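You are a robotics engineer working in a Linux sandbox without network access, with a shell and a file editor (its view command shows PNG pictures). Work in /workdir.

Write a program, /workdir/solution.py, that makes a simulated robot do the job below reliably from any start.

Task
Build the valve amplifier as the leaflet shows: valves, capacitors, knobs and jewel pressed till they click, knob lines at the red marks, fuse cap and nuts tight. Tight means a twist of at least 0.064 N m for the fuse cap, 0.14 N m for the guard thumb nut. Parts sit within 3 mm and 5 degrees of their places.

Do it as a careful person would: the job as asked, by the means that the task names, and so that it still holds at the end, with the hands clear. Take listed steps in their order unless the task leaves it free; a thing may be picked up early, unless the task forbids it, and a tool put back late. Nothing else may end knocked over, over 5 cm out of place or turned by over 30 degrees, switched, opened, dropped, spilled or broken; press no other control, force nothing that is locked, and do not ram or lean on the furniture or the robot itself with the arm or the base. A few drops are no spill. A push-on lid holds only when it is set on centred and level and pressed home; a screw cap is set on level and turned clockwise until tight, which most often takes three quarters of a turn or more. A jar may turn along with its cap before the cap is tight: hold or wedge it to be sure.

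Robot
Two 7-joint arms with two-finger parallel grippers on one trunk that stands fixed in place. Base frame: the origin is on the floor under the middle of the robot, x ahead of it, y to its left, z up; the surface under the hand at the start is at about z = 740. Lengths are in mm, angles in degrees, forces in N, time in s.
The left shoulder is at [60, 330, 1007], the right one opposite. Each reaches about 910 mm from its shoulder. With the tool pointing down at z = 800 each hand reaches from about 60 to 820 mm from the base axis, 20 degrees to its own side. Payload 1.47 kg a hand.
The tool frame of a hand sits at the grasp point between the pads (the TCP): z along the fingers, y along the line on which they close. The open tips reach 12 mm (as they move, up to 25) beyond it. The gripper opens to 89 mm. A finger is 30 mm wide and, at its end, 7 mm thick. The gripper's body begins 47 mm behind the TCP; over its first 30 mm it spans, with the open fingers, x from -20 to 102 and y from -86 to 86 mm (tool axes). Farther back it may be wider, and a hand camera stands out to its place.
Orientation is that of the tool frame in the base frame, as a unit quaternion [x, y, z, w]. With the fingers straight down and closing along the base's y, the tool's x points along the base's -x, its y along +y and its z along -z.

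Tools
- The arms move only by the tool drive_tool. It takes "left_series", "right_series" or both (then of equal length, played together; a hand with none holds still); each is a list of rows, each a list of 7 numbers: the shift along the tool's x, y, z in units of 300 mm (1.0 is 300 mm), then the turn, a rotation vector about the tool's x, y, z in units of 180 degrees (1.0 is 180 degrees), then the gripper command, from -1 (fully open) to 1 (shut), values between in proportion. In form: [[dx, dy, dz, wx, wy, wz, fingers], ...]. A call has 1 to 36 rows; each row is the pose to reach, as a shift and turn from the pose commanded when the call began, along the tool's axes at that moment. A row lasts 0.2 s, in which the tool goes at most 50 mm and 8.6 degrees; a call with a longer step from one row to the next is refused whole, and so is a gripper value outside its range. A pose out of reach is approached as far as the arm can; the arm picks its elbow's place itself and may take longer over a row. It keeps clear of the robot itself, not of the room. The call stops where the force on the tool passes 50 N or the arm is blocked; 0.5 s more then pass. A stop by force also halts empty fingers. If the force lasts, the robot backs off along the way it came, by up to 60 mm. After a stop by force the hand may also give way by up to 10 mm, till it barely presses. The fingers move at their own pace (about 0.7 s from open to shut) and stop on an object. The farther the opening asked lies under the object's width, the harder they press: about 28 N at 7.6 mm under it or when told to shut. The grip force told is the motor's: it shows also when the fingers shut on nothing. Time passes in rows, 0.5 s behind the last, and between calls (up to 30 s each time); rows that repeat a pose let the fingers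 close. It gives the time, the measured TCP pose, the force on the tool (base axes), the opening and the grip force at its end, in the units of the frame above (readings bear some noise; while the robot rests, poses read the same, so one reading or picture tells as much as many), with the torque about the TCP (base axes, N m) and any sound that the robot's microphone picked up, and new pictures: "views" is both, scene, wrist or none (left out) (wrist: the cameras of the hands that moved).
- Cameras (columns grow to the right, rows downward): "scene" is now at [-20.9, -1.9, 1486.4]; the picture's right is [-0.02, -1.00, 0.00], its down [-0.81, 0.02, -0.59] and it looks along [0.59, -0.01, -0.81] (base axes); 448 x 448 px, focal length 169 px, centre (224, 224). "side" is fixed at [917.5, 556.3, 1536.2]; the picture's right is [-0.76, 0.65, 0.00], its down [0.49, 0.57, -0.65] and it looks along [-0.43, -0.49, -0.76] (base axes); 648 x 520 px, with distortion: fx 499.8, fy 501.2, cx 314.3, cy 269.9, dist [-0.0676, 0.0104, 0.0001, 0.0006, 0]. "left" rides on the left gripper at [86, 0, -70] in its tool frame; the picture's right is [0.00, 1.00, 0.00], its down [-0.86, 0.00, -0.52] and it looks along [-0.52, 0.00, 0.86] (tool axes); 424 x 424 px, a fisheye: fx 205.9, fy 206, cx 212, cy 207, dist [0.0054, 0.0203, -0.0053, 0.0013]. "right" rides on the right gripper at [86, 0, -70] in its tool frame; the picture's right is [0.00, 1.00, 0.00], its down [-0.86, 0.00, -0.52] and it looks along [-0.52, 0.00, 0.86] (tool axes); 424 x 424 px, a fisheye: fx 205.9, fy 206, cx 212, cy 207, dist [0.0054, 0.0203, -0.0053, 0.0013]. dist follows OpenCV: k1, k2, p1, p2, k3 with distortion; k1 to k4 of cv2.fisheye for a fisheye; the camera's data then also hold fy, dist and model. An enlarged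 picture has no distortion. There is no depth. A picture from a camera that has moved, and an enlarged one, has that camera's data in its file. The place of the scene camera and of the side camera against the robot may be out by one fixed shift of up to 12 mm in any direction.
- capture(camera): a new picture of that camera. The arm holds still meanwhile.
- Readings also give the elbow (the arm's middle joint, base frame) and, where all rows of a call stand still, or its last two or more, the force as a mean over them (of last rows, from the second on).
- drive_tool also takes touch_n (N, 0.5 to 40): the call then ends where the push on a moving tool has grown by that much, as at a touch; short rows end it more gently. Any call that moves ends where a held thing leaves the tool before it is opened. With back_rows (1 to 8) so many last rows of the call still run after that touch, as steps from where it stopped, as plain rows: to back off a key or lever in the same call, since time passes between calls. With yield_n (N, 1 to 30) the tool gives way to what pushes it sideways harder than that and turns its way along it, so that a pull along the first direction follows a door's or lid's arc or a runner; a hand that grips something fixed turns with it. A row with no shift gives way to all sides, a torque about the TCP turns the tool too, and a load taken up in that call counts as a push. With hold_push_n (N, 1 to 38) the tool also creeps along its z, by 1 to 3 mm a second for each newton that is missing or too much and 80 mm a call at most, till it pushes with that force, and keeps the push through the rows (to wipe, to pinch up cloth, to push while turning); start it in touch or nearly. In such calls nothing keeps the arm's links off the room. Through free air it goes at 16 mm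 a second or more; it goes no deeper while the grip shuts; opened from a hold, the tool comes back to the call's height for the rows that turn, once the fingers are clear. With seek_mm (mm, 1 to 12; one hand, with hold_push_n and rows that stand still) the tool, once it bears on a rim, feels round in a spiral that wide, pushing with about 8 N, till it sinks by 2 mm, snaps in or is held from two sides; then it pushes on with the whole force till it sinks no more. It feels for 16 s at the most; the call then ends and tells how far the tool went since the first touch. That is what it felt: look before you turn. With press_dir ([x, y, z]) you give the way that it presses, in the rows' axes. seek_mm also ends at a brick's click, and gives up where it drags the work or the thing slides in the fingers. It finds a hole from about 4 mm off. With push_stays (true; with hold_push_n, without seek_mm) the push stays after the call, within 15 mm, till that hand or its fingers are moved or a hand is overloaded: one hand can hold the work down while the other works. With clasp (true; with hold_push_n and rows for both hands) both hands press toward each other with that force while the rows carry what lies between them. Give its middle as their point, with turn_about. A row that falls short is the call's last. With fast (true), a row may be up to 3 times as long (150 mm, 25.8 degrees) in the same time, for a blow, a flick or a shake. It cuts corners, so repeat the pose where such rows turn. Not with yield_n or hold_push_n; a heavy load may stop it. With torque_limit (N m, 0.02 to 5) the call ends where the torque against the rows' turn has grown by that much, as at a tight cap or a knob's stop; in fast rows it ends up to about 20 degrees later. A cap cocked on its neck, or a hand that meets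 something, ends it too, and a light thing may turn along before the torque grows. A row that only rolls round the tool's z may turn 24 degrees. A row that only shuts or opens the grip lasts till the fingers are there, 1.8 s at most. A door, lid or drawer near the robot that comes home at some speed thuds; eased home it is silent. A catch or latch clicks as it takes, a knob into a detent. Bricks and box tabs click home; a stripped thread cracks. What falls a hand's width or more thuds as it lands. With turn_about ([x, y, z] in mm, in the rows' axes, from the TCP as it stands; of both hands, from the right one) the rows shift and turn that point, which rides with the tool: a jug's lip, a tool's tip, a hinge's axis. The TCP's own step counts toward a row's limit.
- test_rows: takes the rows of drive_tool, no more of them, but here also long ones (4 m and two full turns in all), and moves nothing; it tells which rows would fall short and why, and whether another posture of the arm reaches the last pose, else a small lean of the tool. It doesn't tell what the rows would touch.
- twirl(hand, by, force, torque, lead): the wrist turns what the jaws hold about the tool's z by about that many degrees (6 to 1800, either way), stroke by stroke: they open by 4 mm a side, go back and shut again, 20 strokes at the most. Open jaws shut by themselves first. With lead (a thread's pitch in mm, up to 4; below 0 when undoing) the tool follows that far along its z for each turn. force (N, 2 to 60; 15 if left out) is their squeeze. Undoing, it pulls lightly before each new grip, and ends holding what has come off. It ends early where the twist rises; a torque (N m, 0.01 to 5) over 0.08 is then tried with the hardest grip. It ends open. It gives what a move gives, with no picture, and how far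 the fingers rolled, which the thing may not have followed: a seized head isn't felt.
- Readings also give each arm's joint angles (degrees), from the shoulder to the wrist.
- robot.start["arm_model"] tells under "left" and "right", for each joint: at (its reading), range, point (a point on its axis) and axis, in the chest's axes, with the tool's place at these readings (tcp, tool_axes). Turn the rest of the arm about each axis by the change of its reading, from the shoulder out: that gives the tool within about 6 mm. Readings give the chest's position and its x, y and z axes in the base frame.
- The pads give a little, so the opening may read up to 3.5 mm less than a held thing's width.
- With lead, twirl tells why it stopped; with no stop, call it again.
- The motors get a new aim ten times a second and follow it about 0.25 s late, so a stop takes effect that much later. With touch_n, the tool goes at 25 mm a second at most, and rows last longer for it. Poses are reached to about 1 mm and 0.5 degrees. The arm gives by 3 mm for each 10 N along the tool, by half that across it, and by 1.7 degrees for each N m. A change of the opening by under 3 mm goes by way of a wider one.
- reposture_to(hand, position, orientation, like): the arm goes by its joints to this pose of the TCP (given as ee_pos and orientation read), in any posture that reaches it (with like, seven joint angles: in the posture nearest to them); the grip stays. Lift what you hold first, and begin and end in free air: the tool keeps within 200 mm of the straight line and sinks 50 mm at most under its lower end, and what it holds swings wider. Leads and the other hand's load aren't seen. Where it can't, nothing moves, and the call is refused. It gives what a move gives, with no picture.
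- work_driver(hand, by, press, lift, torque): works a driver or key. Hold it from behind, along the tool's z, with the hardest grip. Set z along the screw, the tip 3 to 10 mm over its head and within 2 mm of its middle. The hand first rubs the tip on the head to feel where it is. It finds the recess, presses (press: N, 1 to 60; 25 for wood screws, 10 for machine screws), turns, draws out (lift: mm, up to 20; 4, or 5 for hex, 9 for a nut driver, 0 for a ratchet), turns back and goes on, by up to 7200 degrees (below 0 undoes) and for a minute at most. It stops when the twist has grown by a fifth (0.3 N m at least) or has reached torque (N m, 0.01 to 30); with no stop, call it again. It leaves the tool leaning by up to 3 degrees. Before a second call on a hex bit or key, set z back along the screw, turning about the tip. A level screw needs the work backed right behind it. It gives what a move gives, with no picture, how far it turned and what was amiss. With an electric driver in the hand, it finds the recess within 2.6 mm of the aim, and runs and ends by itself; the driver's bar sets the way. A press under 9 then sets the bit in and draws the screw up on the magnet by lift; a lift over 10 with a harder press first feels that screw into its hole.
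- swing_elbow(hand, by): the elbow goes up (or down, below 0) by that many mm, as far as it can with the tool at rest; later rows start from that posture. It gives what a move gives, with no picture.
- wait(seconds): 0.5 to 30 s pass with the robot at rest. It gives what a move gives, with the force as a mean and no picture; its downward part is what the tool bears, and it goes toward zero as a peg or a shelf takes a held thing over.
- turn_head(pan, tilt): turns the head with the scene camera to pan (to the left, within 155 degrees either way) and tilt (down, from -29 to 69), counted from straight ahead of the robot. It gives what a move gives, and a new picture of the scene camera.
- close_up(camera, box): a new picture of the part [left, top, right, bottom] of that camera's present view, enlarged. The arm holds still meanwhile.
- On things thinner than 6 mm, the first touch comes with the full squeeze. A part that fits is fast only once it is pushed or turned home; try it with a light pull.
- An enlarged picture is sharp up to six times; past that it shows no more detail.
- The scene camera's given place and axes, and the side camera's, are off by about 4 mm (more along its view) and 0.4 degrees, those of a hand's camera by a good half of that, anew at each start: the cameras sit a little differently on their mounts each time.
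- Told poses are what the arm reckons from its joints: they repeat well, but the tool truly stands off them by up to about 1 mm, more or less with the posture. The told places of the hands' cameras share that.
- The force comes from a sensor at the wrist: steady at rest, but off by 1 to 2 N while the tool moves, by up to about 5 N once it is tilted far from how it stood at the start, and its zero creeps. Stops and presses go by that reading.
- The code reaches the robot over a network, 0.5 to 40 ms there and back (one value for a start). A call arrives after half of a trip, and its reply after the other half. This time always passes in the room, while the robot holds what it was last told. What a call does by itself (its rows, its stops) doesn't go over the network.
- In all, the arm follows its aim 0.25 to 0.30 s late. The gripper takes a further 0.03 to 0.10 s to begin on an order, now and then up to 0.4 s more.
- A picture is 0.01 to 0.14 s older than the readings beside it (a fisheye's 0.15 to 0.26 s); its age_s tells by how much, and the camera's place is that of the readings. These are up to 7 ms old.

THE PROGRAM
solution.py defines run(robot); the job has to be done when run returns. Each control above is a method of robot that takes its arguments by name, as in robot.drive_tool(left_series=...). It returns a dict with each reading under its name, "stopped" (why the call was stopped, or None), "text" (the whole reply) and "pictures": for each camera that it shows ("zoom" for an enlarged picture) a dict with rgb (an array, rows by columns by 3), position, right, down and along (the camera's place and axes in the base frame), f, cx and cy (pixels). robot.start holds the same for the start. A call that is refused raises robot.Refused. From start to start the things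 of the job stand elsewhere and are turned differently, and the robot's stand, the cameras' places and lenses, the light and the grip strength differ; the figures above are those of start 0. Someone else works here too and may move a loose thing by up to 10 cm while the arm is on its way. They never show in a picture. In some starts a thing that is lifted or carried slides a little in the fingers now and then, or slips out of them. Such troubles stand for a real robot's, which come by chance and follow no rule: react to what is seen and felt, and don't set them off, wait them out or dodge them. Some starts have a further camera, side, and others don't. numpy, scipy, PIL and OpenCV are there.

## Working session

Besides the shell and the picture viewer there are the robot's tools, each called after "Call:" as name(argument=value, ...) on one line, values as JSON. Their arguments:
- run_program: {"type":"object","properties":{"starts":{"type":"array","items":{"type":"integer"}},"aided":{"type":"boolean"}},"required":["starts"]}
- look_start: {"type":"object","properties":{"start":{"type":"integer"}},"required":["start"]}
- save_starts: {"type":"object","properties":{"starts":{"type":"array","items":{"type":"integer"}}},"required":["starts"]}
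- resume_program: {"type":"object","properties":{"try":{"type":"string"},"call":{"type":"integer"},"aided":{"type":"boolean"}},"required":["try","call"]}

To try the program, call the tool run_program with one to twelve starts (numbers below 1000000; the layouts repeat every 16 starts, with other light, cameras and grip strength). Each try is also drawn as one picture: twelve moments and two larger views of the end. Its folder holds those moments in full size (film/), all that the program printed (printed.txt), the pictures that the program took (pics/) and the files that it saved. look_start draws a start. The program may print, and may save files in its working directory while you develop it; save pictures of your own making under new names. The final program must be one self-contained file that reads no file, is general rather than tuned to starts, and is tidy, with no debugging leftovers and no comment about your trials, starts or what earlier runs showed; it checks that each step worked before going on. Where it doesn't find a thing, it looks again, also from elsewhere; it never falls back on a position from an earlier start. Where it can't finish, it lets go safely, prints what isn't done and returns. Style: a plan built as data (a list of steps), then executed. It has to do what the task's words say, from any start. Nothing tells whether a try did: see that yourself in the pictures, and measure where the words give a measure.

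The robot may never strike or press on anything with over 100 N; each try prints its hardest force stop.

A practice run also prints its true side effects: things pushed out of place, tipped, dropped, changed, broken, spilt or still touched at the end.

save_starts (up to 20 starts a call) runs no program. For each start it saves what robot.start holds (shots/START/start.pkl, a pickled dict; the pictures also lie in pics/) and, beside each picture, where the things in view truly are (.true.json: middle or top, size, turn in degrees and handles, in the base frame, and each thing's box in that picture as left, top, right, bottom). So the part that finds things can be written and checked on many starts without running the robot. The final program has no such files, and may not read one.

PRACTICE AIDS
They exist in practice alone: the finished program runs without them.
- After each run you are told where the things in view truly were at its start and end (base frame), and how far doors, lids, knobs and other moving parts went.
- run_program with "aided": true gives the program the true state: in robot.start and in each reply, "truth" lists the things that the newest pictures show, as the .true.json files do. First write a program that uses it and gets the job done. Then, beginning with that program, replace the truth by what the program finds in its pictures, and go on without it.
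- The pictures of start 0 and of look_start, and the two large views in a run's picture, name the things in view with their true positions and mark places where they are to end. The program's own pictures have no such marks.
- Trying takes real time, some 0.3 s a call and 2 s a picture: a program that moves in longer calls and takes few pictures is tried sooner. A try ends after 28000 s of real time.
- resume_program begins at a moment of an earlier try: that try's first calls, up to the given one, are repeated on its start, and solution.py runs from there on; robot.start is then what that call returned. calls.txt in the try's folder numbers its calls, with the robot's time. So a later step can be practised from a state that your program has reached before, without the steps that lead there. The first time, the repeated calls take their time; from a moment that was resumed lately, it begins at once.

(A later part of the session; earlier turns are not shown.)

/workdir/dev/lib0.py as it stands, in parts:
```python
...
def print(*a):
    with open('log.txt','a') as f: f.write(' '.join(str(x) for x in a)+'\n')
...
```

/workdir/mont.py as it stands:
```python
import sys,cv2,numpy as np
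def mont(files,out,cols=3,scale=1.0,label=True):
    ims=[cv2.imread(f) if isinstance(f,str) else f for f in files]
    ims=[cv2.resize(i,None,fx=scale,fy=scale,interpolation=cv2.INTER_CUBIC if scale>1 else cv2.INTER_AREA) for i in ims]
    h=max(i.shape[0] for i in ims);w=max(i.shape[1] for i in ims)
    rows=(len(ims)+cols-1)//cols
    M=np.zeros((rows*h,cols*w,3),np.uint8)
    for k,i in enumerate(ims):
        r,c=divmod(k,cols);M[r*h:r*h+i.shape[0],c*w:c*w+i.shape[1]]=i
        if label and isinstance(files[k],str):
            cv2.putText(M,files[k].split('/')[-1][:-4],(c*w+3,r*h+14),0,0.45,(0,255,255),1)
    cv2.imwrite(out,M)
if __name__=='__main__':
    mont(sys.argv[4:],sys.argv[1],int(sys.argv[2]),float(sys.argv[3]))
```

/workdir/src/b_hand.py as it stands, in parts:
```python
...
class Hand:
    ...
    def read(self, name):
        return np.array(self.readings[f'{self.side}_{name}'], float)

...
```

```bash
cd /workdir && cat src/h_grasp.py; cat dev/t19.py dev/pics.py dev/main.py dev/debug.py; cat dv.sh lg.sh
```

```text
# ---------------------------------------------------------------- choosing grasps

PLAY = 10.0
HOVER = 12.0


@dataclass
class Transfer:
    """A way to move a part: the hand, the part's pose in the tool frame, the width gripped, and where it goes."""
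    hand: Hand
    grip: np.ndarray
    width: float
    goal: np.ndarray
    to_seat: bool
    cost: float


def pinching(point, yaw, lean, width, bite, offset=0.0):
    """The tool pose that has this point between the pads, bite from their tips and offset toward their lower side."""
    return downward(point, yaw, lean) @ shift(offset * np.sign(lean), 0, bite - tip_reach(width))


def ways_to_take(part):
    """Tool poses that take a part, with the width between the pads. A lying part is taken across or by its ends."""
    kind, (length, width, height) = part.kind, part.kind.shape.size
    if not part.upright:
        in_tray = part.middle[2] - width / 2 > TABLE + TRAY_FLOOR / 2
        dip = np.clip(part.middle[2] - TABLE - TRAY_NESTS, 3.5, 9) if in_tray else 9
        dip = min(dip, max(width / 2 - 2.2, 1.4))
        holds = [(0.42, 0, width), (0.55, 0, width), (0.7, 0, width), (0.5, 90, height)]
        for (share, yaw, across), side, lean in product(holds, (0, 180), range(-60, 61, 10)):
            sine, cosine = abs(np.sin(np.radians(lean))), np.cos(np.radians(lean))
            offset = 16 - min(8, dip)
            yield pinching(apply(part.pose, share * height * UP), bearing(part.pose[:3, 2]) + yaw + side, lean, across,
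                           (dip - (16 - offset) * sine) / cosine, offset), across
        return
    tips = kind.tips if part.pose[2, 3] > TABLE + TRAY_RIM else max(kind.tips, 1.7)
    bite = min(12, (height - tips) / 2)
    for yaw, lean in product(range(0, 360, 15 if kind.round else 90), range(-20, 71, 10) if kind.round else [0]):
        across = length if yaw % 180 else width
        sine, cosine = abs(np.sin(np.radians(lean))), np.cos(np.radians(lean))
        offset = 8 * (height < 25)
        level = max(tips + bite, min(tips, 4) + bite * cosine + (16 - offset) * sine)
        if across + PLAY < OPEN and (level < height - 2 or not lean):
            yield pinching(apply(part.pose, level * UP), yaw_of(part.pose) + yaw, lean, across, bite, offset), across


def clearance(tool, width, points):
    """The gap between these points and the gripper, on its way in along its axis."""
    boxes = np.array(gripper_boxes(width))
    low, high = boxes[:, 0::2] - (0, 0, 300), boxes[:, 1::2]
    local = apply(inverse(tool), points)
    local = local[(abs(local[:, :2] - (25, 0)) < 105).all(1) & (local[:, 2] < 45), None]
    return np.maximum(low - local, local - high).max(2).min(initial=20.0)


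def in_the_way(tool, target, points):
    """How far these points reach into the camera's sight of a target."""
    sight = apply(tool, CAMERA_MOUNT[:3, 3]) - target
    rays = points[points[:, 2] > target[2] + 5] - target
    along = np.clip(rays @ unit(sight), 0, np.linalg.norm(sight))
    return 16 - np.linalg.norm(rays - along[:, None] * unit(sight), axis=1).min(initial=16.0)


def strain(hand, tool, width, points, lift=30.0):
    """How awkward this tool pose is; without bound if the arm cannot take it or would hit something."""
    reach, roll = min(hand.spare_reach(tool), hand.spare_reach(shift(z=lift) @ tool)), abs(hand.roll(tool))
    lowest = apply(tool, gripper_corners(width))[:, 2].min()
    lean = 180 - tilt_of(tool)
    sideways = lean * (1 - heading(bearing(tool[:3, 3] - hand.shoulder)) @ heading(bearing(tool[:3, 2])))
    if reach < 4 or roll > 155 or lowest < TABLE + 1.5 or sideways > 55:
        return np.inf
    gap = clearance(tool, width + PLAY, points[points[:, 2] > lowest - 1])
    return 30 / gap + 20 / reach + 2 * (roll / 150) ** 4 + lean / 10 + sideways / 10 if gap > 1 else np.inf


def free_spots(room, hand, part, count=6):
    """Places on the bare table where this hand can comfortably set a part down and take it again."""
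    reach = span(GRID, hand.shoulder)
    merit = np.minimum(room, 90) - abs(reach - 480) / 5 - abs(GRID[..., 1] - hand.sign * 150) / 15
    merit[(room < min(25 + part.kind.shape.size[0] / 2, 0.7 * room.max())) | (reach < 330) | (reach > 660)] = -np.inf
    spots = []
    while len(spots) < count and np.isfinite(merit.max()):
        spots.append(GRID[np.unravel_index(merit.argmax(), merit.shape)])
        merit[span(GRID, spots[-1]) < 70] = -np.inf
    return spots


def takes_of(bench, hands, part, *without):
    """The clear ways to take a part, easiest first: cost, hand, the part's pose in the tool frame, and width."""
    points, missed = bench.obstacles(part, *without), bench.missed(part)
    near = points[span(points, part.middle) < 280]
    takes = [(cost + angle_between(hand.pose, tool) / 200 + in_the_way(tool @ shift(z=-40), part.middle, near) / 3
              + sum(15 for old in missed if angle_between(old, tool) < 25), hand, inverse(tool) @ part.pose, width)
             for hand in hands for tool, width in ways_to_take(part)
             if (cost := strain(hand, tool, width, near)) < np.inf]
    return sorted(takes, key=lambda take: take[0])


def best_transfer(takes, goals, points, steepest, lift=None):
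    """The easiest pair of a take and one of its hand's goals. Goals that are seats are entered from this lift."""
    found, known = None, {}
    for cost, hand, grip, width in takes:
        if 180 - tilt_of(grip) > steepest or found and cost > found.cost:
            continue
        for extra, goal in goals[hand]:
            tool = goal @ inverse(grip)
            key = hand, *np.round(tool[:3, :3], 1).flat, *np.round(tool[:3, 3] / 5)
            if key not in known:
                near = points[span(points, goal[:3, 3]) < 280]
                known[key] = strain(hand, tool, width, near, lift or 30)
                if lift and known[key] < np.inf:
                    known[key] += in_the_way(shift(z=lift) @ tool, goal[:3, 3] + lift * UP, near) / 2
            if cost + extra + known[key] < (found.cost if found else np.inf):
                found = Transfer(hand, grip, width, goal, bool(lift), cost + extra + known[key])
    return found


def plan_rest(bench, part, takes):
    """The best way to stand a part on a free spot, or else to lay it there."""
    room, points, shape = bench.free(), bench.obstacles(part), part.kind.shape
    spots = {hand: free_spots(room, hand, part) for hand in {take[1] for take in takes}}

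    def goals(attitude, swings, care):
        return {hand: [(rank / 3 + care * abs(swing), goal) for rank, spot in enumerate(spots[hand]) for swing in swings
                       for goal in [standing(*spot, bearing(hand.shoulder - spot) + swing) @ attitude]
                       if room[cell_of(apply(goal, shape.surface()))].min() > 6] for hand in spots}

    found = best_transfer(takes, goals(np.eye(4), range(0, 360, 30), 0), points, 62)
    if found or part.upright:
        return found
    on_side = shift(z=shape.size[0] / 2) @ inverse(standing(*part.middle, bearing(part.pose[:3, 2]))) @ part.pose
    return best_transfer(takes, goals(on_side, range(-90, 91, 30), 0.1), points, 180)


def plan_transfer(bench, hands, part, step=None):
    """The best way to bring a part to a step's seat; failing that, to a free spot."""
    takes, found = takes_of(bench, hands, part), None
    if step:
        seats = dict.fromkeys(hands, [(0, bench.seat(step, facing)) for facing in step.facings])
        found = best_transfer(takes, seats, bench.obstacles(part), 1 if step.twist else 21, step.entry + HOVER)
    return found or plan_rest(bench, part, takes)


def blocker_of(bench, hands, part):
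    """A loose neighbour that keeps the fingers from a part and can itself be set aside."""
    for other in sorted(bench.parts, key=lambda other: span(other.middle, part.middle))[1:5]:
        if not other.seated and takes_of(bench, hands, part, other) and plan_transfer(bench, hands, other):
            return other
    return None


def shortfall(hands, errands, way=0.0):
    """How far the worst of these places, shifted this way, is beyond the easy reach of the hand on its part's side."""
    return max([14 - min(hands, key=lambda hand: span(hand.shoulder, part.middle)).spare_reach(downward(place + way, 0))
                for part, place in errands] + [0.0])


def plan_way(bench, pose, size, drawback):
    """The shortest clear way to slide a box over the table that leaves little of this drawback."""
    room, outline = bench.free(cleared=within(pose, size, 3)), apply(pose, box_points((*size[:2], 0), 10))

    def cost(way):
        gap = room[cell_of(outline + np.linspace(0.25, 1, 4)[:, None, None] * way)].min()
        return np.linalg.norm(way) / 10 + drawback(way) + (300 / (gap + 3) if way.any() else 25)

    ways = map(np.array, product(range(0, -261, -10), range(-90, 91, 10), [0]))
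    return min((way for way in ways if not 0 < np.linalg.norm(way) < 25), key=cost)


def chassis_way(bench, hands, tolerated):
    """How to slide the chassis so that the hands reach its seats, and the parts that lie close beside it."""
    loose = [(part, step) for step in PLAN for part in bench.loose(step.kind)]
    errands = [(part, apply(bench.chassis, step.seat) + UP * (step.entry + HOVER + step.kind.tips + 25))
               for part, step in loose]
    hemmed = [part.middle for part in {part for part, _ in loose}
              if 0 < beyond(bench.chassis, CHASSIS.size, part.middle) < 45
              and not any(take[0] < 20 for take in takes_of(bench, hands, part))]
    if shortfall(hands, errands) < tolerated and not hemmed:
        return np.zeros(3)
    return plan_way(bench, bench.chassis, CHASSIS.size, lambda way: 2 * shortfall(hands, errands, way) + sum(
        5 * max(45 - beyond(bench.chassis, CHASSIS.size, middle - way), 0) for middle in hemmed))


def tray_way(bench, hands):
    """How to slide the plate's tray so that a hand reaches the plate."""
    errands = [(plate, plate.middle + 20 * UP) for plate in bench.loose(PLATE)
               if within(bench.trays[0], TRAYS[0].size, 0, plate.middle)]
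    if shortfall(hands, errands) < 6:
        return np.zeros(3)
    return plan_way(bench, bench.trays[0], TRAYS[0].size, lambda way: 10 * shortfall(hands, errands, way))


def plan_drag(hands, holds, points, middle, way):
    """The hand, tool pose and width that best draw a thing this way by one of its holds."""
    drags = []
    for hand, (tool, width) in product(hands, holds):
        cost = strain(hand, tool, width, points) + strain(hand, shift(*way) @ tool, width, apply(shift(*way), points))
        lever = abs(np.cross(tool[:3, 3] - middle, unit(way))[2])
        drags.append((cost + lever / 20 - 2 * abs(tool[:3, 1] @ unit(way)), hand, tool, width))
    cost, hand, tool, width = min(drags, key=lambda drag: drag[0])
    if cost == np.inf:
        raise Trouble('there is no way to take hold and draw')
    return hand, tool, width


def plan_chassis_drag(bench, hands, way):
    """The chassis is held by its transformer."""
    size = (66, 52) if bench.loose(COVER) else COVER.shape.size[:2]
    holds = [(bench.chassis @ pinching((0, 60, 78), yaw, lean, width, 12), width)
             for yaw, width in zip((90, 0, 270, 180), size * 2) for lean in range(0, 41, 10)]
    points = bench.obstacles()
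    gripped = within(bench.chassis @ shift(y=60), size, 2, points)
    return plan_drag(hands, holds, points[~gripped], bench.chassis[:3, 3], way)


def plan_tray_drag(bench, hands, way):
    """The plate's tray is held by its wall, with the finger tips on its floor."""
    tray, (length, width, _) = bench.trays[0], TRAYS[0].size
    holds = [(tray @ turn(z=side) @ pinching((along, half - 2, TRAY_FLOOR), yaw, 0, 4, 0), 4)
             for side, half in zip((0, 90, 180, 270), (width / 2, length / 2) * 2)
             for along, yaw in product(range(-80, 81, 20), (0, 180))]
    points = bench.obstacles()
    low = within(tray, TRAYS[0].size, 2, points) & (points[:, 2] < TABLE + TRAY_RIM + 1)
    return plan_drag(hands, holds, points[~low], tray[:3, 3], way)


exec(open('/workdir/dev/pics.py').read())
d='runs/026_start46';N=nums(d)
for name,ns in (('first',N[:36]),('after drag',[n for n in N if 850<n<926])):
    V=[pic(d,n) for n in ns];print(name,len(V))
    for floor in (PLATE_RAILS,TRAY_FLOOR,0):
        for p in search_flat(PLATE.shape,V,floor,2):
            P=Part(PLATE,p);s=P.refit(V,(6,4,3,2),0.25);print(floor,p[:3,3],round(yaw_of(p)),round(s,2),P.pose[:3,3],round(yaw_of(P.pose)),[round(support(PLATE.shape,fit(PLATE.shape,P.pose@shift(x=k*21.43),V,(3,1,0,0,0,1),(3,2)),V),2) for k in range(-2,3)])
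            if floor==PLATE_RAILS and s>0.3: best=P
for n in (928,931):
    v=pic(d,n,64);print(n,[round(support(PLATE.shape,fit(PLATE.shape,best.pose@shift(x=k*21.43),[v],(3,3,0,0,0,1),(4,3,2)),[v]),2) for k in range(-2,3)])
cv2.imwrite('v/show.png',np.hstack([draw(pic(d,n,64),[(PLATE.shape,best.pose)],1.5) for n in (928,931)]))
exec(open('/workdir/dev/off.py').read())
import json
from PIL import Image
HH=FH('left')
def pic(d,n,width=0):
    j=json.load(open(f'{d}/pics/{int(n):03d}_zoom.json'));j['rgb']=np.array(Image.open(f'{d}/pics/{int(n):03d}_zoom.png').convert('RGB'))
    cam=np.eye(4);cam[:3,:3]=np.array([j['right'],j['down'],j['along']]).T;cam[:3,3]=j['position']
    v=View(HH,j,cam@inverse(CAMERA_MOUNT),width);v.rgb=j['rgb'];return v
def nums(d): return sorted(int(f.split('/')[-1].split('_')[0]) for f in glob.glob(d+'/pics/*_zoom.png'))
def run(robot):
    b=B[0]=Builder(robot);first=0
    try:
        if RESUME: first=load_state(b,RESUME)
        else:
            b.persist(lambda: True)
        for k,step in enumerate(PLAN):
            if k<first or k>=LAST: continue
            save_state(b,k);b.persist(b.install,step)
        save_state(b,98)
        if LAST>17: b.persist(b.return_tray)
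        save_state(b,99)
    except Exception:
        log(traceback.format_exc());print(traceback.format_exc()[-300:])
    b.recover()
    for h in b.hands: b.park(h)
import time, pickle, os, traceback
np.set_printoptions(precision=2, suppress=True, linewidth=250, legacy='1.25')
_N=[0];SH=[];T0=time.time()
def log(*a):
    with open('log.txt','a') as f: f.write(' '.join(str(x) for x in a)+'\n')
def log_call(h,control,args,r):
    _N[0]+=1;rows=args.get(h.side+'_series')
    o={k:v for k,v in args.items() if not k.endswith('series') and k not in('hand','position','orientation','like')}
    extra=[l for l in r['text'].splitlines() if l.startswith('heard')]
    log(f'   #{_N[0]} {r["clock"]} {h.side[0]} {control[:5]} {len(rows) if rows else ""} {o or ""} p{h.pose[:3,3]} F{h.force} M{h.read("moment")} w{h.width} q={h.read("joint angles")[[2,4,5,6]].round().astype(int)}',(r['stopped'] or '')[:95],*extra)
def log_picture(h,r,pose):
    _N[0]+=1
    s=dict(pic=r['pictures']['zoom'],pose=pose,side=h.side,width=h.width,tag=_N[0],camera=h.camera.copy(),truth=r.get('truth'),load=(KINDS.index(h.load.kind),h.grip.copy()) if h.load else None,
           chassis=B[0].bench.chassis.copy() if B[0].bench else None,parts=[(KINDS.index(p.kind),p.pose.copy(),p.seated) for p in B[0].bench.parts] if B[0].bench else [])
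    os.makedirs('shots',exist_ok=True);pickle.dump(s,open(f'shots/{_N[0]:04d}.pkl','wb'));log(f'   #{_N[0]} picture')
def log_after(b,hand,part,step):
    hand.drive([np.eye(4)]);v=hand.picture(part.middle,max(part.kind.shape.size)/2+25)
    o=f'after support {support(part.kind.shape,part.pose,[v]):.2f}'
    for t in pickle.load(open(f'shots/{_N[0]:04d}.pkl','rb'))['truth'] or []:
        if t['name'].endswith(part.kind.name) and span(t['centre'],part.middle)<15: o+=f' TRUTH {apply(inverse(b.bench.chassis),t["centre"])} foot {t["foot_top_z"][0]-TABLE} tilt {t["tilt"]} yaw {wrap(t["yaw"]-yaw_of(b.bench.chassis)):.0f}'
    log(o)
def save_state(b,k):
    pickle.dump(dict(k=k,n=_N[0],cams=[h.camera for h in b.hands],open=[h.opening for h in b.hands],bench={**b.bench.__dict__,'parts':[(KINDS.index(p.kind),p.pose,p.seated) for p in b.bench.parts],'misses':[]},tray=b.tray_home),open(f'state{k}.pkl','wb'))
    log('STATE',k,'call',_N[0],'wall',round(time.time()-T0))
def load_state(b,path):
    s=pickle.load(open(path,'rb'));_N[0]=s['n']
    for h,c,o in zip(b.hands,s['cams'],s['open']): h.camera,h.opening=c,o
    b.bench=Bench(None);b.bench.stale=False;b.bench.__dict__.update(s['bench']);b.bench.parts=[Part(KINDS[k],p,se) for k,p,se in s['bench']['parts']]
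    b.tray_home=s['tray'] if s['tray'] is not None and s['tray'].any() else None;return s['k']
B=[None]
def log_load(b,hand):
    part=Part(hand.load.kind,hand.held)
    for t in pickle.load(open(f'shots/{_N[0]:04d}.pkl','rb'))['truth'] or []:
        if t['name'].endswith(part.kind.name) and np.linalg.norm(t['centre']-part.middle)<30: log('   INHAND err',(np.array(t['centre'])-part.middle)@hand.pose[:3,:3],'tilt',t['tilt'],round(tilt_of(part.pose),1),'yaw',round(wrap(t['yaw']+(90 if part.kind is KNOB else -90)-yaw_of(part.pose)),1) if part.kind.mark else '')
#!/bin/bash
# dev build: ./dv.sh [state.pkl] [last]
cd /workdir; (cat src/[a-i]_*.py dev/debug.py; echo "RESUME='$1'; LAST=${2:-99}"; cat ${3:-dev/main.py}) > solution.py; python3 -m py_compile solution.py
#!/bin/bash
# compact view of a dev log
for d in "$@"; do echo "== $d"; grep -E '^(drag|TROUBLE|after|Trace|[A-Za-z]*Error|.*Trouble|STATE 99|transfer|room|feel)|crack|thud|pop' $d/log.txt | sed -E 's/^after \[[^]]*\] tilt [0-9.]* support/  after/; s/  +/ /g' | cut -c1-150; done
```

```bash
cd /workdir && ls runs/026_start46 && ls runs/026_start46/pics | tail -40 | tr '\n' ' ' && sed -n 920,975p runs/026_start46/calls.txt | cut -c1-260; cat runs/026_start46/printed.txt; cat dev/off.py; nproc
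```

```text
calls.txt
film
film.png
pics
printed.txt
solution.py
907_zoom.json 907_zoom.png 908_zoom.json 908_zoom.png 912_zoom.json 912_zoom.png 913_zoom.json 913_zoom.png 916_zoom.json 916_zoom.png 917_zoom.json 917_zoom.png 920_zoom.json 920_zoom.png 921_zoom.json 921_zoom.png 924_zoom.json 924_zoom.png 925_zoom.json 925_zoom.png 928_zoom.json 928_zoom.png 931_zoom.json 931_zoom.png 939_zoom.json 939_zoom.png 942_zoom.json 942_zoom.png 945_zoom.json 945_zoom.png 972_zoom.json 972_zoom.png 975_zoom.json 975_zoom.png 983_zoom.json 983_zoom.png 986_zoom.json 986_zoom.png 989_zoom.json 989_zoom.png 920 1262.7 s drive_tool
921 1264.3 s drive_tool
922 1265.6 s drive_tool
923 1267.7 s drive_tool
924 1270.7 s reposture_to
925 1271.6 s drive_tool
926 1271.6 s close_up
927 1273.5 s reposture_to
928 1274.4 s drive_tool
929 1274.4 s close_up
930 1275.8 s drive_tool
931 1279.7 s drive_tool
932 1279.7 s close_up
933 1282.8 s drive_tool
934 1283.9 s drive_tool
935 1284.8 s drive_tool
936 1285.7 s drive_tool
937 1286.7 s drive_tool
938 1287.6 s drive_tool
939 1288.5 s drive_tool
940 1289.4 s drive_tool
941 1290.3 s drive_tool
942 1291.4 s drive_tool
943 1292.3 s drive_tool
944 1293.2 s drive_tool
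945 1294.2 s drive_tool
946 1295.1 s drive_tool
947 1296.4 s drive_tool
948 1299.6 s reposture_to
949 1300.5 s drive_tool
950 1308.2 s drive_tool
951 1313.7 s drive_tool
952 1314.8 s drive_tool
953 1316.1 s drive_tool
954 1317.8 s drive_tool
955 1318.8 s drive_tool
956 1318.8 s close_up
957 1319.8 s drive_tool
958 1321.7 s drive_tool
959 1321.7 s close_up
960 1322.6 s drive_tool
961 1324.3 s drive_tool
962 1325.7 s drive_tool
963 1327.0 s drive_tool
964 1329.1 s drive_tool
965 1332.0 s reposture_to
966 1333.0 s drive_tool
967 1333.0 s close_up
968 1334.8 s reposture_to
969 1335.8 s drive_tool
970 1335.8 s close_up
971 1337.1 s drive_tool
972 1341.0 s drive_tool
973 1341.0 s close_up
974 1344.1 s drive_tool
975 1345.2 s drive_tool
starting over: the knob is not where it was seen
starting over: the guard plate does not go home
starting over: the guard plate does not go home
starting over: the guard plate does not go home
starting over: the guard plate does not go home
starting over: the guard plate does not go home
starting over: the guard plate does not go home
starting over: the guard plate does not go home
starting over: the thumb nut does not go into its seat
starting over: the thumb nut does not go into its seat
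starting over: the thumb nut does not go into its seat
starting over: the thumb nut does not go into its seat
starting over: the thumb nut does not go into its seat
starting over: the thumb nut does not go into its seat
starting over: the thumb nut does not go into its seat
starting over: the thumb nut does not go into its seat
starting over: the thumb nut does not go into its seat
The amplifier is built.
import pickle,glob,numpy as np,cv2,sys,time,os
sys.path.insert(0,'/workdir');os.chdir('/workdir')
from mont import mont
np.set_printoptions(precision=2,suppress=True,linewidth=200)
LOG=[]
def log(*a): LOG.append(' '.join(str(x) for x in a))
for f in sorted(glob.glob('src/[a-h]_*.py')): exec(compile(open(f).read(),f,'exec'))
class FR: start=pickle.load(open('shots/0/start.pkl','rb'))
def FH(side): return Hand(FR,dict(FR.start),side)
def load(path,hands=None):
    S,T=pickle.load(open(glob.glob(path+'/shots.pkl')[0],'rb'));H=hands or {k:FH(k) for k in('left','right')};V=[]
    for s in S:
        v=View(H[s['side']],s['pic'],s['pose'],s['width']);v.tag=s['tag'];v.rgb=s['pic']['rgb'];V.append(v)
    return V,T,H
def tpose(t): return standing(t['centre'][0],t['centre'][1],t['foot_top_z'][0],t['yaw'])
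def draw(v,items,scale=1.5,gain=1.3,crop=None):
    im=cv2.resize(np.clip(v.rgb[:,:,::-1]*gain,0,255).astype(np.uint8),None,fx=scale,fy=scale,interpolation=cv2.INTER_CUBIC)
    for shape,pose in items:
        P=edges_seen(shape,pose,v)[0]
        if not len(P): continue
        U=v.project(P)
        for u,ok in zip(U,v.shows(U)): cv2.circle(im,(int((u[0]+.5)*scale),int((u[1]+.5)*scale)),1,(0,255,0) if ok else (0,0,255),-1)
    if crop:
        u=(v.project(apply(pose,UP*shape.size[2]/2))+.5)*scale;im=cv2.getRectSubPix(im,(crop,crop),tuple(u))
    return im
def calib(V,T,H,tag='chassis'):
    ch=[t for t in T if 'chassis' in t['name']][0];C=[v for v in V if v.tag==tag]
    p=fit(CHASSIS,tpose(ch),C,(20,20,0,0,0,5),(6,6,4,3,2,1.5,1,1),hands=list(H.values()));return p,C
def bench(n):
    c,tr,P,bare,cl=pickle.load(open(f'v/bench{n}.pkl','rb'));B=Bench(c)
    B.trays,B.parts,B.clutter,B.stale=tr,[Part(KINDS[k],p) for k,p in P],cl,False;return B
2
```

```bash
cd /workdir; ls runs | tail -70 | tr '\n' ' '
```

```text
002_start0 003_start0 004_start0 005_start0 006_start0 007_start0 008_start3 009_start17 009_start20 010_start27 011_start16 011_start17 011_start18 011_start19 011_start20 011_start21 011_start22 011_start23 012_start24 012_start25 012_start26 012_start27 012_start28 012_start29 012_start30 012_start31 013_start16 013_start28 014_start0 015_start0 016_start27 017_start27 018_start17 018_start20 018_start27 018_start28 019_start0 020_start32 020_start33 020_start34 020_start35 020_start36 020_start37 021_start38 021_start39 021_start40 021_start41 021_start42 021_start43 021_start44 021_start45 022_start42 023_start42 024_start42 025_start42 026_start46 026_start47 026_start48 026_start49 026_start50 026_start51 
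```

```bash
cd /workdir && for d in runs/021_start42 runs/02[2-5]_start42; do echo == $d; awk '/^STATE 14|^STEP \[.guard plate/{f=1} /^STATE 15/{f=0} f' $d/log.txt | grep -E 'sink|feel|aligned|TROUBLE|seated|after|INHAND|slid|entered' | cut -c1-110 | head -70; done; grep -h "^after" runs/021_start*/log.txt | sed -E 's/TRUTH.*foot//' | awk '{print $3, $4}' | sort -k2 -n | awk '{a[int($2)]=a[int($2)]" "$1} END{for(k in a) print k, a[k]}' | sort -n
```

```text
== runs/021_start42
   INHAND err [ 0.25 -0.58 -0.06] tilt 0 0.1 yaw 
aligned [-0.4   0.44  2.33] [ 0.04 -0.29 -0.4 ]
   sink 153.3 [ 0.2 -0.4 -0.3]
   sink 151.6 [-0.4 -0.6  0. ]
   sink 150.2 [ 0.  -0.7 -0.1]
   sink 149.2 [-0.1 -0.5  0.7]
   sink 148.6 [ 0.6 -0.5  2.5]
   sink 147.1 [-0.3  0.3  2.8]
   sink 147.1 [-0.3  0.3  2.8]
   sink 145.5 [ 0.1 -0.4  2.7]
   sink 144.0 [0.5 0.9 3.7]
   sink 142.5 [0.4 0.  2.4]
   sink 142.5 [-1.2 -0.3  4.9]
entered [-0.08  0.01  8.53]
TROUBLE the guard plate does not go home
   INHAND err [-0.52 -0.65  0.38] tilt 0 0.3 yaw 
aligned [-0.06 -0.34  2.68] [-0.29 -0.02 -0.04]
   sink 153.7 [-0.4  0.3  0.3]
   sink 152.2 [-0.4  0.3  0.1]
   sink 150.5 [-0.4  0.3 -0.1]
   sink 149.1 [-0.5  0.1  0.2]
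   sink 147.3 [0.  0.7 0.3]
   sink 147.3 [0.  0.7 0.3]
   sink 135.9 [-0.1  0.5 -0.3]
   sink 134.8 [0.2 0.4 0.2]
   sink 134.7 [0.5 0.7 2. ]
   sink 134.7 [-1.   1.1  5. ]
entered [0.69 0.19 0.69]
seated [0.69 0.19 0.69] [ 0.1   0.12 -0.04] []
after support 0.41 TRUTH [ -0.12 -13.26 136.  ] foot 134.0 tilt 0 yaw -180
== runs/022_start42
== runs/023_start42
== runs/024_start42
== runs/025_start42
   INHAND err [-0.47 -0.27  0.58] tilt 0 0.1 yaw 
aligned [-0.12 -0.14  3.08] [-0.08  0.08  0.15]
   sink 154.1 [ 0.4 -0.3  0.1]
   sink 152.5 [0.5 0.1 0. ]
   sink 150.9 [0.5 0.2 0.3]
   sink 149.4 [ 0.4 -0.1  0.3]
   sink 147.8 [0.5 0.2 0. ]
   sink 146.3 [ 0.4  0.1 -0.2]
   sink 146.3 [ 0.4  0.1 -0.2]
   sink 146.3 [ 0.4  0.1 -0.2]
   sink 136.1 [ 0.5 -0.3  0. ]
   sink 134.6 [ 0.4  0.2 -0.2]
   sink 134.6 [0.1 0.5 3.4]
   sink 134.6 [-0.4  0.4  4.9]
   sink 134.5 [-1.2  1.1  7.8]
   sink 134.5 [-0.7  0.5  8.8]
   sink 134.5 [-0.8  0.6 11.5]
entered [0.35 0.15 0.48]
seated [0.35 0.15 0.48] [-0.14 -0.14  0.15] []
after support 0.43 TRUTH [ -0.15 -12.78 136.  ] foot 134.0 tilt 0 yaw -180
   INHAND err [ 0.4  -0.18  0.  ] tilt 1 0.1 yaw 
aligned [-0.01  0.27  2.9 ] [-0.03 -0.11 -0.15]
   sink 153.9 [ 0.1 -0.2 -0.1]
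   sink 152.0 [-0.4 -0.2 -0.3]
   sink 150.9 [-0.1 -0.4 -0.3]
   sink 148.8 [ 0.7 -0.2 -0.3]
   sink 147.8 [ 0.2 -0.2 -0.2]
   sink 146.1 [ 1.  -0.5  0.2]
   sink 146.1 [ 1.  -0.5  0.2]
   sink 146.1 [ 1.  -0.5  0.2]
   sink 144.3 [ 0.  -0.2  0.3]
   sink 144.3 [ 2.2 -0.6  1.3]
   sink 144.3 [-0.8  0.7  4.6]
entered [0.45 0.55 6.3 ]
seated [0.93 0.23 0.7 ] [-0.32 -0.29 54.8 ] []
after support 0.57 TRUTH [-112.66  -12.72  145.  ] foot 138.0 tilt 0 yaw 163
   INHAND err [-0.15 -0.49 -0.23] tilt 0 0.1 yaw 
aligned [0.33 0.01 2.56] [ 0.14  0.02 -0.  ]
   sink 153.6 [ 0.2 -0.1  0. ]
   sink 152.6 [ 0.4 -0.2  0.2]
   sink 150.2 [0.5 0.1 0.5]
   sink 149.4 [0.2 0.  1.4]
   sink 147.4 [ 0.8 -0.3  0. ]
   sink 145.6 [0.4 0.2 0. ]
   sink 145.6 [0.4 0.2 0. ]
   sink 145.6 [0.4 0.2 0. ]
   sink 144.1 [ 0.1  0.8 -0.1]
   sink 144.1 [-0.7  0.5  2.6]
   sink 144.1 [-3.3  1.3  5.5]
entered [-0.07  0.71  6.06]
seated [0.22 0.74 0.46] [ 0.03 -0.4  70.14] []
after support 0.76 TRUTH [111.67 -12.94 145.  ] foot 138.0 tilt 0 yaw 179
0  0.40 0.40 0.40 0.45 0.49 0.51 0.54 0.63 0.68 0.69 0.70 0.70 0.72 0.73 0.75
49  0.17 0.21 0.22 0.22 0.25 0.26 0.28 0.31 0.31 0.32 0.33 0.33 0.33 0.34 0.34 0.35 0.36 0.36 0.36 0.36 0.37 0.38 0.39 0.40 0.41 0.42 0.42 0.43 0.44 0.44 0.45 0.45 0.45 0.46 0.46 0.47 0.48 0.49 0.50 0.51 0.51 0.51 0.51 0.51 0.52 0.53 0.54 0.54 0.54 0.55 0.55 0.56 0.56 0.58
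50  0.18 0.26 0.32 0.34 0.35 0.38 0.41 0.42 0.42 0.42 0.43 0.44 0.46 0.48 0.49 0.50 0.51 0.64
51  0.29 0.30 0.33 0.33 0.34 0.38 0.40 0.42 0.43 0.43 0.44 0.46 0.47 0.47 0.51 0.51 0.58
63  0.43 0.47 0.60 0.61 0.62 0.65 0.65 0.67
134  0.38 0.41 0.42 0.44 0.45 0.49 0.52 0.53
138  0.24 0.50 0.54 0.58 0.60 0.64 0.65 0.65 0.65 0.67 0.69 0.69 0.74 0.77
```

```bash
cd /workdir && cat > dev/t20.py <<'E'
import re,glob,numpy as np
np.set_printoptions(precision=2,suppress=True,linewidth=200)
for d in sorted(glob.glob('runs/02[0-5]_start*'))+sorted(glob.glob('runs/01[89]_start*')):
    try: L=open(d+'/log.txt').read().splitlines()
    except: continue
    on=False;out=[];M0=None;last=None
    for l in L:
        if l.startswith('STEP'): on='guard plate' in l
        if not on: continue
        m=re.search(r'F\[([^\]]*)\] M\[([^\]]*)\]',l)
        if m: last=np.array(m[1].split(),float),np.array(m[2].split(),float)
        if 'INHAND' in l: M0=last;out.append('\n  '+l.strip()[:40])
        if 'sink' in l and M0 is not None:
            z=l.split()[1];F=last[0]-M0[0];M=last[1]-M0[1]
            s=f'{z}:{F[2]:.1f}/{np.hypot(*M[:2]):.2f}'
            if s!=out[-1]: out.append(s)
        if l.startswith(('TROUBLE','feel')): out.append(l[:7])
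    if out: print(d,' '.join(out))
E
python3 dev/t20.py | cut -c1-330
```

```text
runs/020_start32 TROUBLE 
  INHAND err [ 0.52 -0.35  0.24] tilt 0 0. TROUBLE TROUBLE TROUBLE TROUBLE TROUBLE TROUBLE TROUBLE
runs/020_start33 
  INHAND err [-0.1  -0.23  0.71] tilt 0 0. 153.3:-0.3/0.10 151.6:-0.2/0.01 150.3:-0.6/0.06 148.9:-0.4/0.09 147.5:-0.3/0.00 136.4:-0.4/0.08 134.6:-0.4/0.09 134.3:2.1/0.09 134.3:4.4/0.09
runs/020_start34 
  INHAND err [-0.37 -0.1   0.33] tilt 0 0. 153.8:-0.2/0.01 152.4:-0.1/0.02 150.9:-0.1/0.01 149.9:0.5/0.07 147.8:-0.3/0.01 147.4:0.0/0.03 136.5:-0.1/0.03 135.5:-0.1/0.02 134.6:1.7/0.13 134.6:4.1/0.12
runs/020_start35 TROUBLE 
  INHAND err [-1.47  0.84  4.57] tilt 11 2 TROUBLE TROUBLE TROUBLE TROUBLE TROUBLE TROUBLE TROUBLE TROUBLE TROUBLE TROUBLE TROUBLE TROUBLE TROUBLE
runs/020_start37 
  INHAND err [ 0.61 -0.21  0.03] tilt 1 0. 153.1:0.0/0.03 151.4:0.0/0.01 150.0:-0.1/0.03 148.6:0.1/0.01 147.3:-0.1/0.02 135.8:-0.2/0.01 134.4:0.0/0.02 134.4:2.7/0.04 134.4:4.8/0.05
runs/021_start38 
  INHAND err [ 0.42  0.38 -0.18] tilt 0 0. 153.6:0.0/0.01 152.2:0.2/0.02 150.7:0.1/0.02 149.3:0.9/0.09 147.6:-0.1/0.02 146.0:0.4/0.04 135.7:0.0/0.02 134.3:0.2/0.02 134.2:2.1/0.20 134.1:5.2/0.07
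runs/021_start39 
  INHAND err [ 0.13 -0.63  0.43] tilt 0 0. 153.5:0.0/0.04 151.8:-0.2/0.04 150.4:0.1/0.02 148.7:0.0/0.04 147.4:0.0/0.01 145.9:0.0/0.02 135.9:0.0/0.01 134.5:-0.2/0.01 134.4:2.8/0.04 134.4:5.0/0.07
runs/021_start40 
  INHAND err [-0.53 -0.24 -0.54] tilt 0 0. 153.7:0.1/0.11 152.3:0.1/0.04 150.7:0.0/0.13 149.1:0.1/0.05 147.3:0.3/0.05 136.2:0.3/0.02 134.8:0.2/0.03 134.2:1.4/0.10 134.2:4.0/0.30 134.0:6.5/0.17
runs/021_start41 
  INHAND err [-4.96  0.07  0.35] tilt 0 0. 153.4:-0.2/0.02 151.9:0.0/0.03 150.6:0.7/0.08 150.6:3.5/0.19 150.5:6.8/0.06 feel [  153.6:0.0/0.02 151.9:0.0/0.05 150.2:0.5/0.06 150.2:3.4/0.25 150.1:6.8/0.13 feel [- 153.3:-0.1/0.01 152.3:0.0/0.03 150.6:0.0/0.02 150.5:2.9/0.07 150.4:6.4/0.15 feel [- 153.0:-0.1/0.01 151.6:-0.1/0.01 150.
  INHAND err [0.44 0.44 3.79] tilt 1 0.2 y 154.2:-0.1/0.02 152.7:0.0/0.04 151.1:0.0/0.03 149.8:0.0/0.04 148.0:0.0/0.05 146.6:-0.1/0.04 138.1:1.8/0.20 138.1:3.7/0.17 138.1:7.6/0.13
runs/021_start42 
  INHAND err [ 0.25 -0.58 -0.06] tilt 0 0. 153.3:-0.3/0.05 151.6:0.0/0.08 150.2:-0.1/0.09 149.2:0.7/0.10 148.6:2.5/0.28 147.1:2.8/0.27 145.5:2.7/0.25 144.0:3.7/0.22 142.5:2.4/0.21 142.5:4.9/0.17 TROUBLE 
  INHAND err [-0.52 -0.65  0.38] tilt 0 0. 153.7:0.3/0.07 152.2:0.1/0.07 150.5:-0.1/0.07 149.1:0.2/0.09 147.3:0.3/0.09 135.9:-0.3/0.01 134.8:0.2/0.04 134.7:2.0/0.21 134.7:5.0/0.09
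runs/021_start43 
  INHAND err [ 1.32 -1.03  1.12] tilt 0 0. 154.2:-0.1/0.02 152.4:0.0/0.01 151.0:0.2/0.03 149.4:0.0/0.03 147.8:0.0/0.03 146.3:0.0/0.01 138.1:-0.2/0.03 137.3:-0.1/0.05 135.6:0.2/0.01 134.7:2.1/0.18 134.7:4.1/0.16
runs/021_start44 
  INHAND err [0.7  0.32 0.66] tilt 0 0.2 y 153.7:-0.5/0.03 152.0:-0.1/0.10 150.5:-0.1/0.04 148.9:-0.8/0.09 147.5:-0.4/0.10 145.9:-0.5/0.06 136.4:-0.3/0.04 134.9:0.3/0.09 134.4:2.5/0.12 134.5:4.6/0.10
runs/021_start45 
  INHAND err [1.32 1.41 0.92] tilt 0 0.4 y 154.0:0.0/0.02 152.2:0.1/0.03 150.7:-0.1/0.01 149.2:0.0/0.01 147.6:-0.1/0.03 146.3:0.1/0.02 135.7:0.1/0.03 134.6:1.4/0.02 134.6:3.4/0.09 134.6:7.0/0.12
runs/025_start42 
  INHAND err [-0.47 -0.27  0.58] tilt 0 0. 154.1:0.1/0.07 152.5:0.0/0.07 150.9:0.3/0.08 149.4:0.3/0.07 147.8:0.0/0.07 146.3:-0.2/0.05 136.1:0.0/0.07 134.6:-0.2/0.04 134.6:3.4/0.16 134.6:4.9/0.11 134.5:7.8/0.14 134.5:8.8/0.16 134.5:11.5/0.21
```

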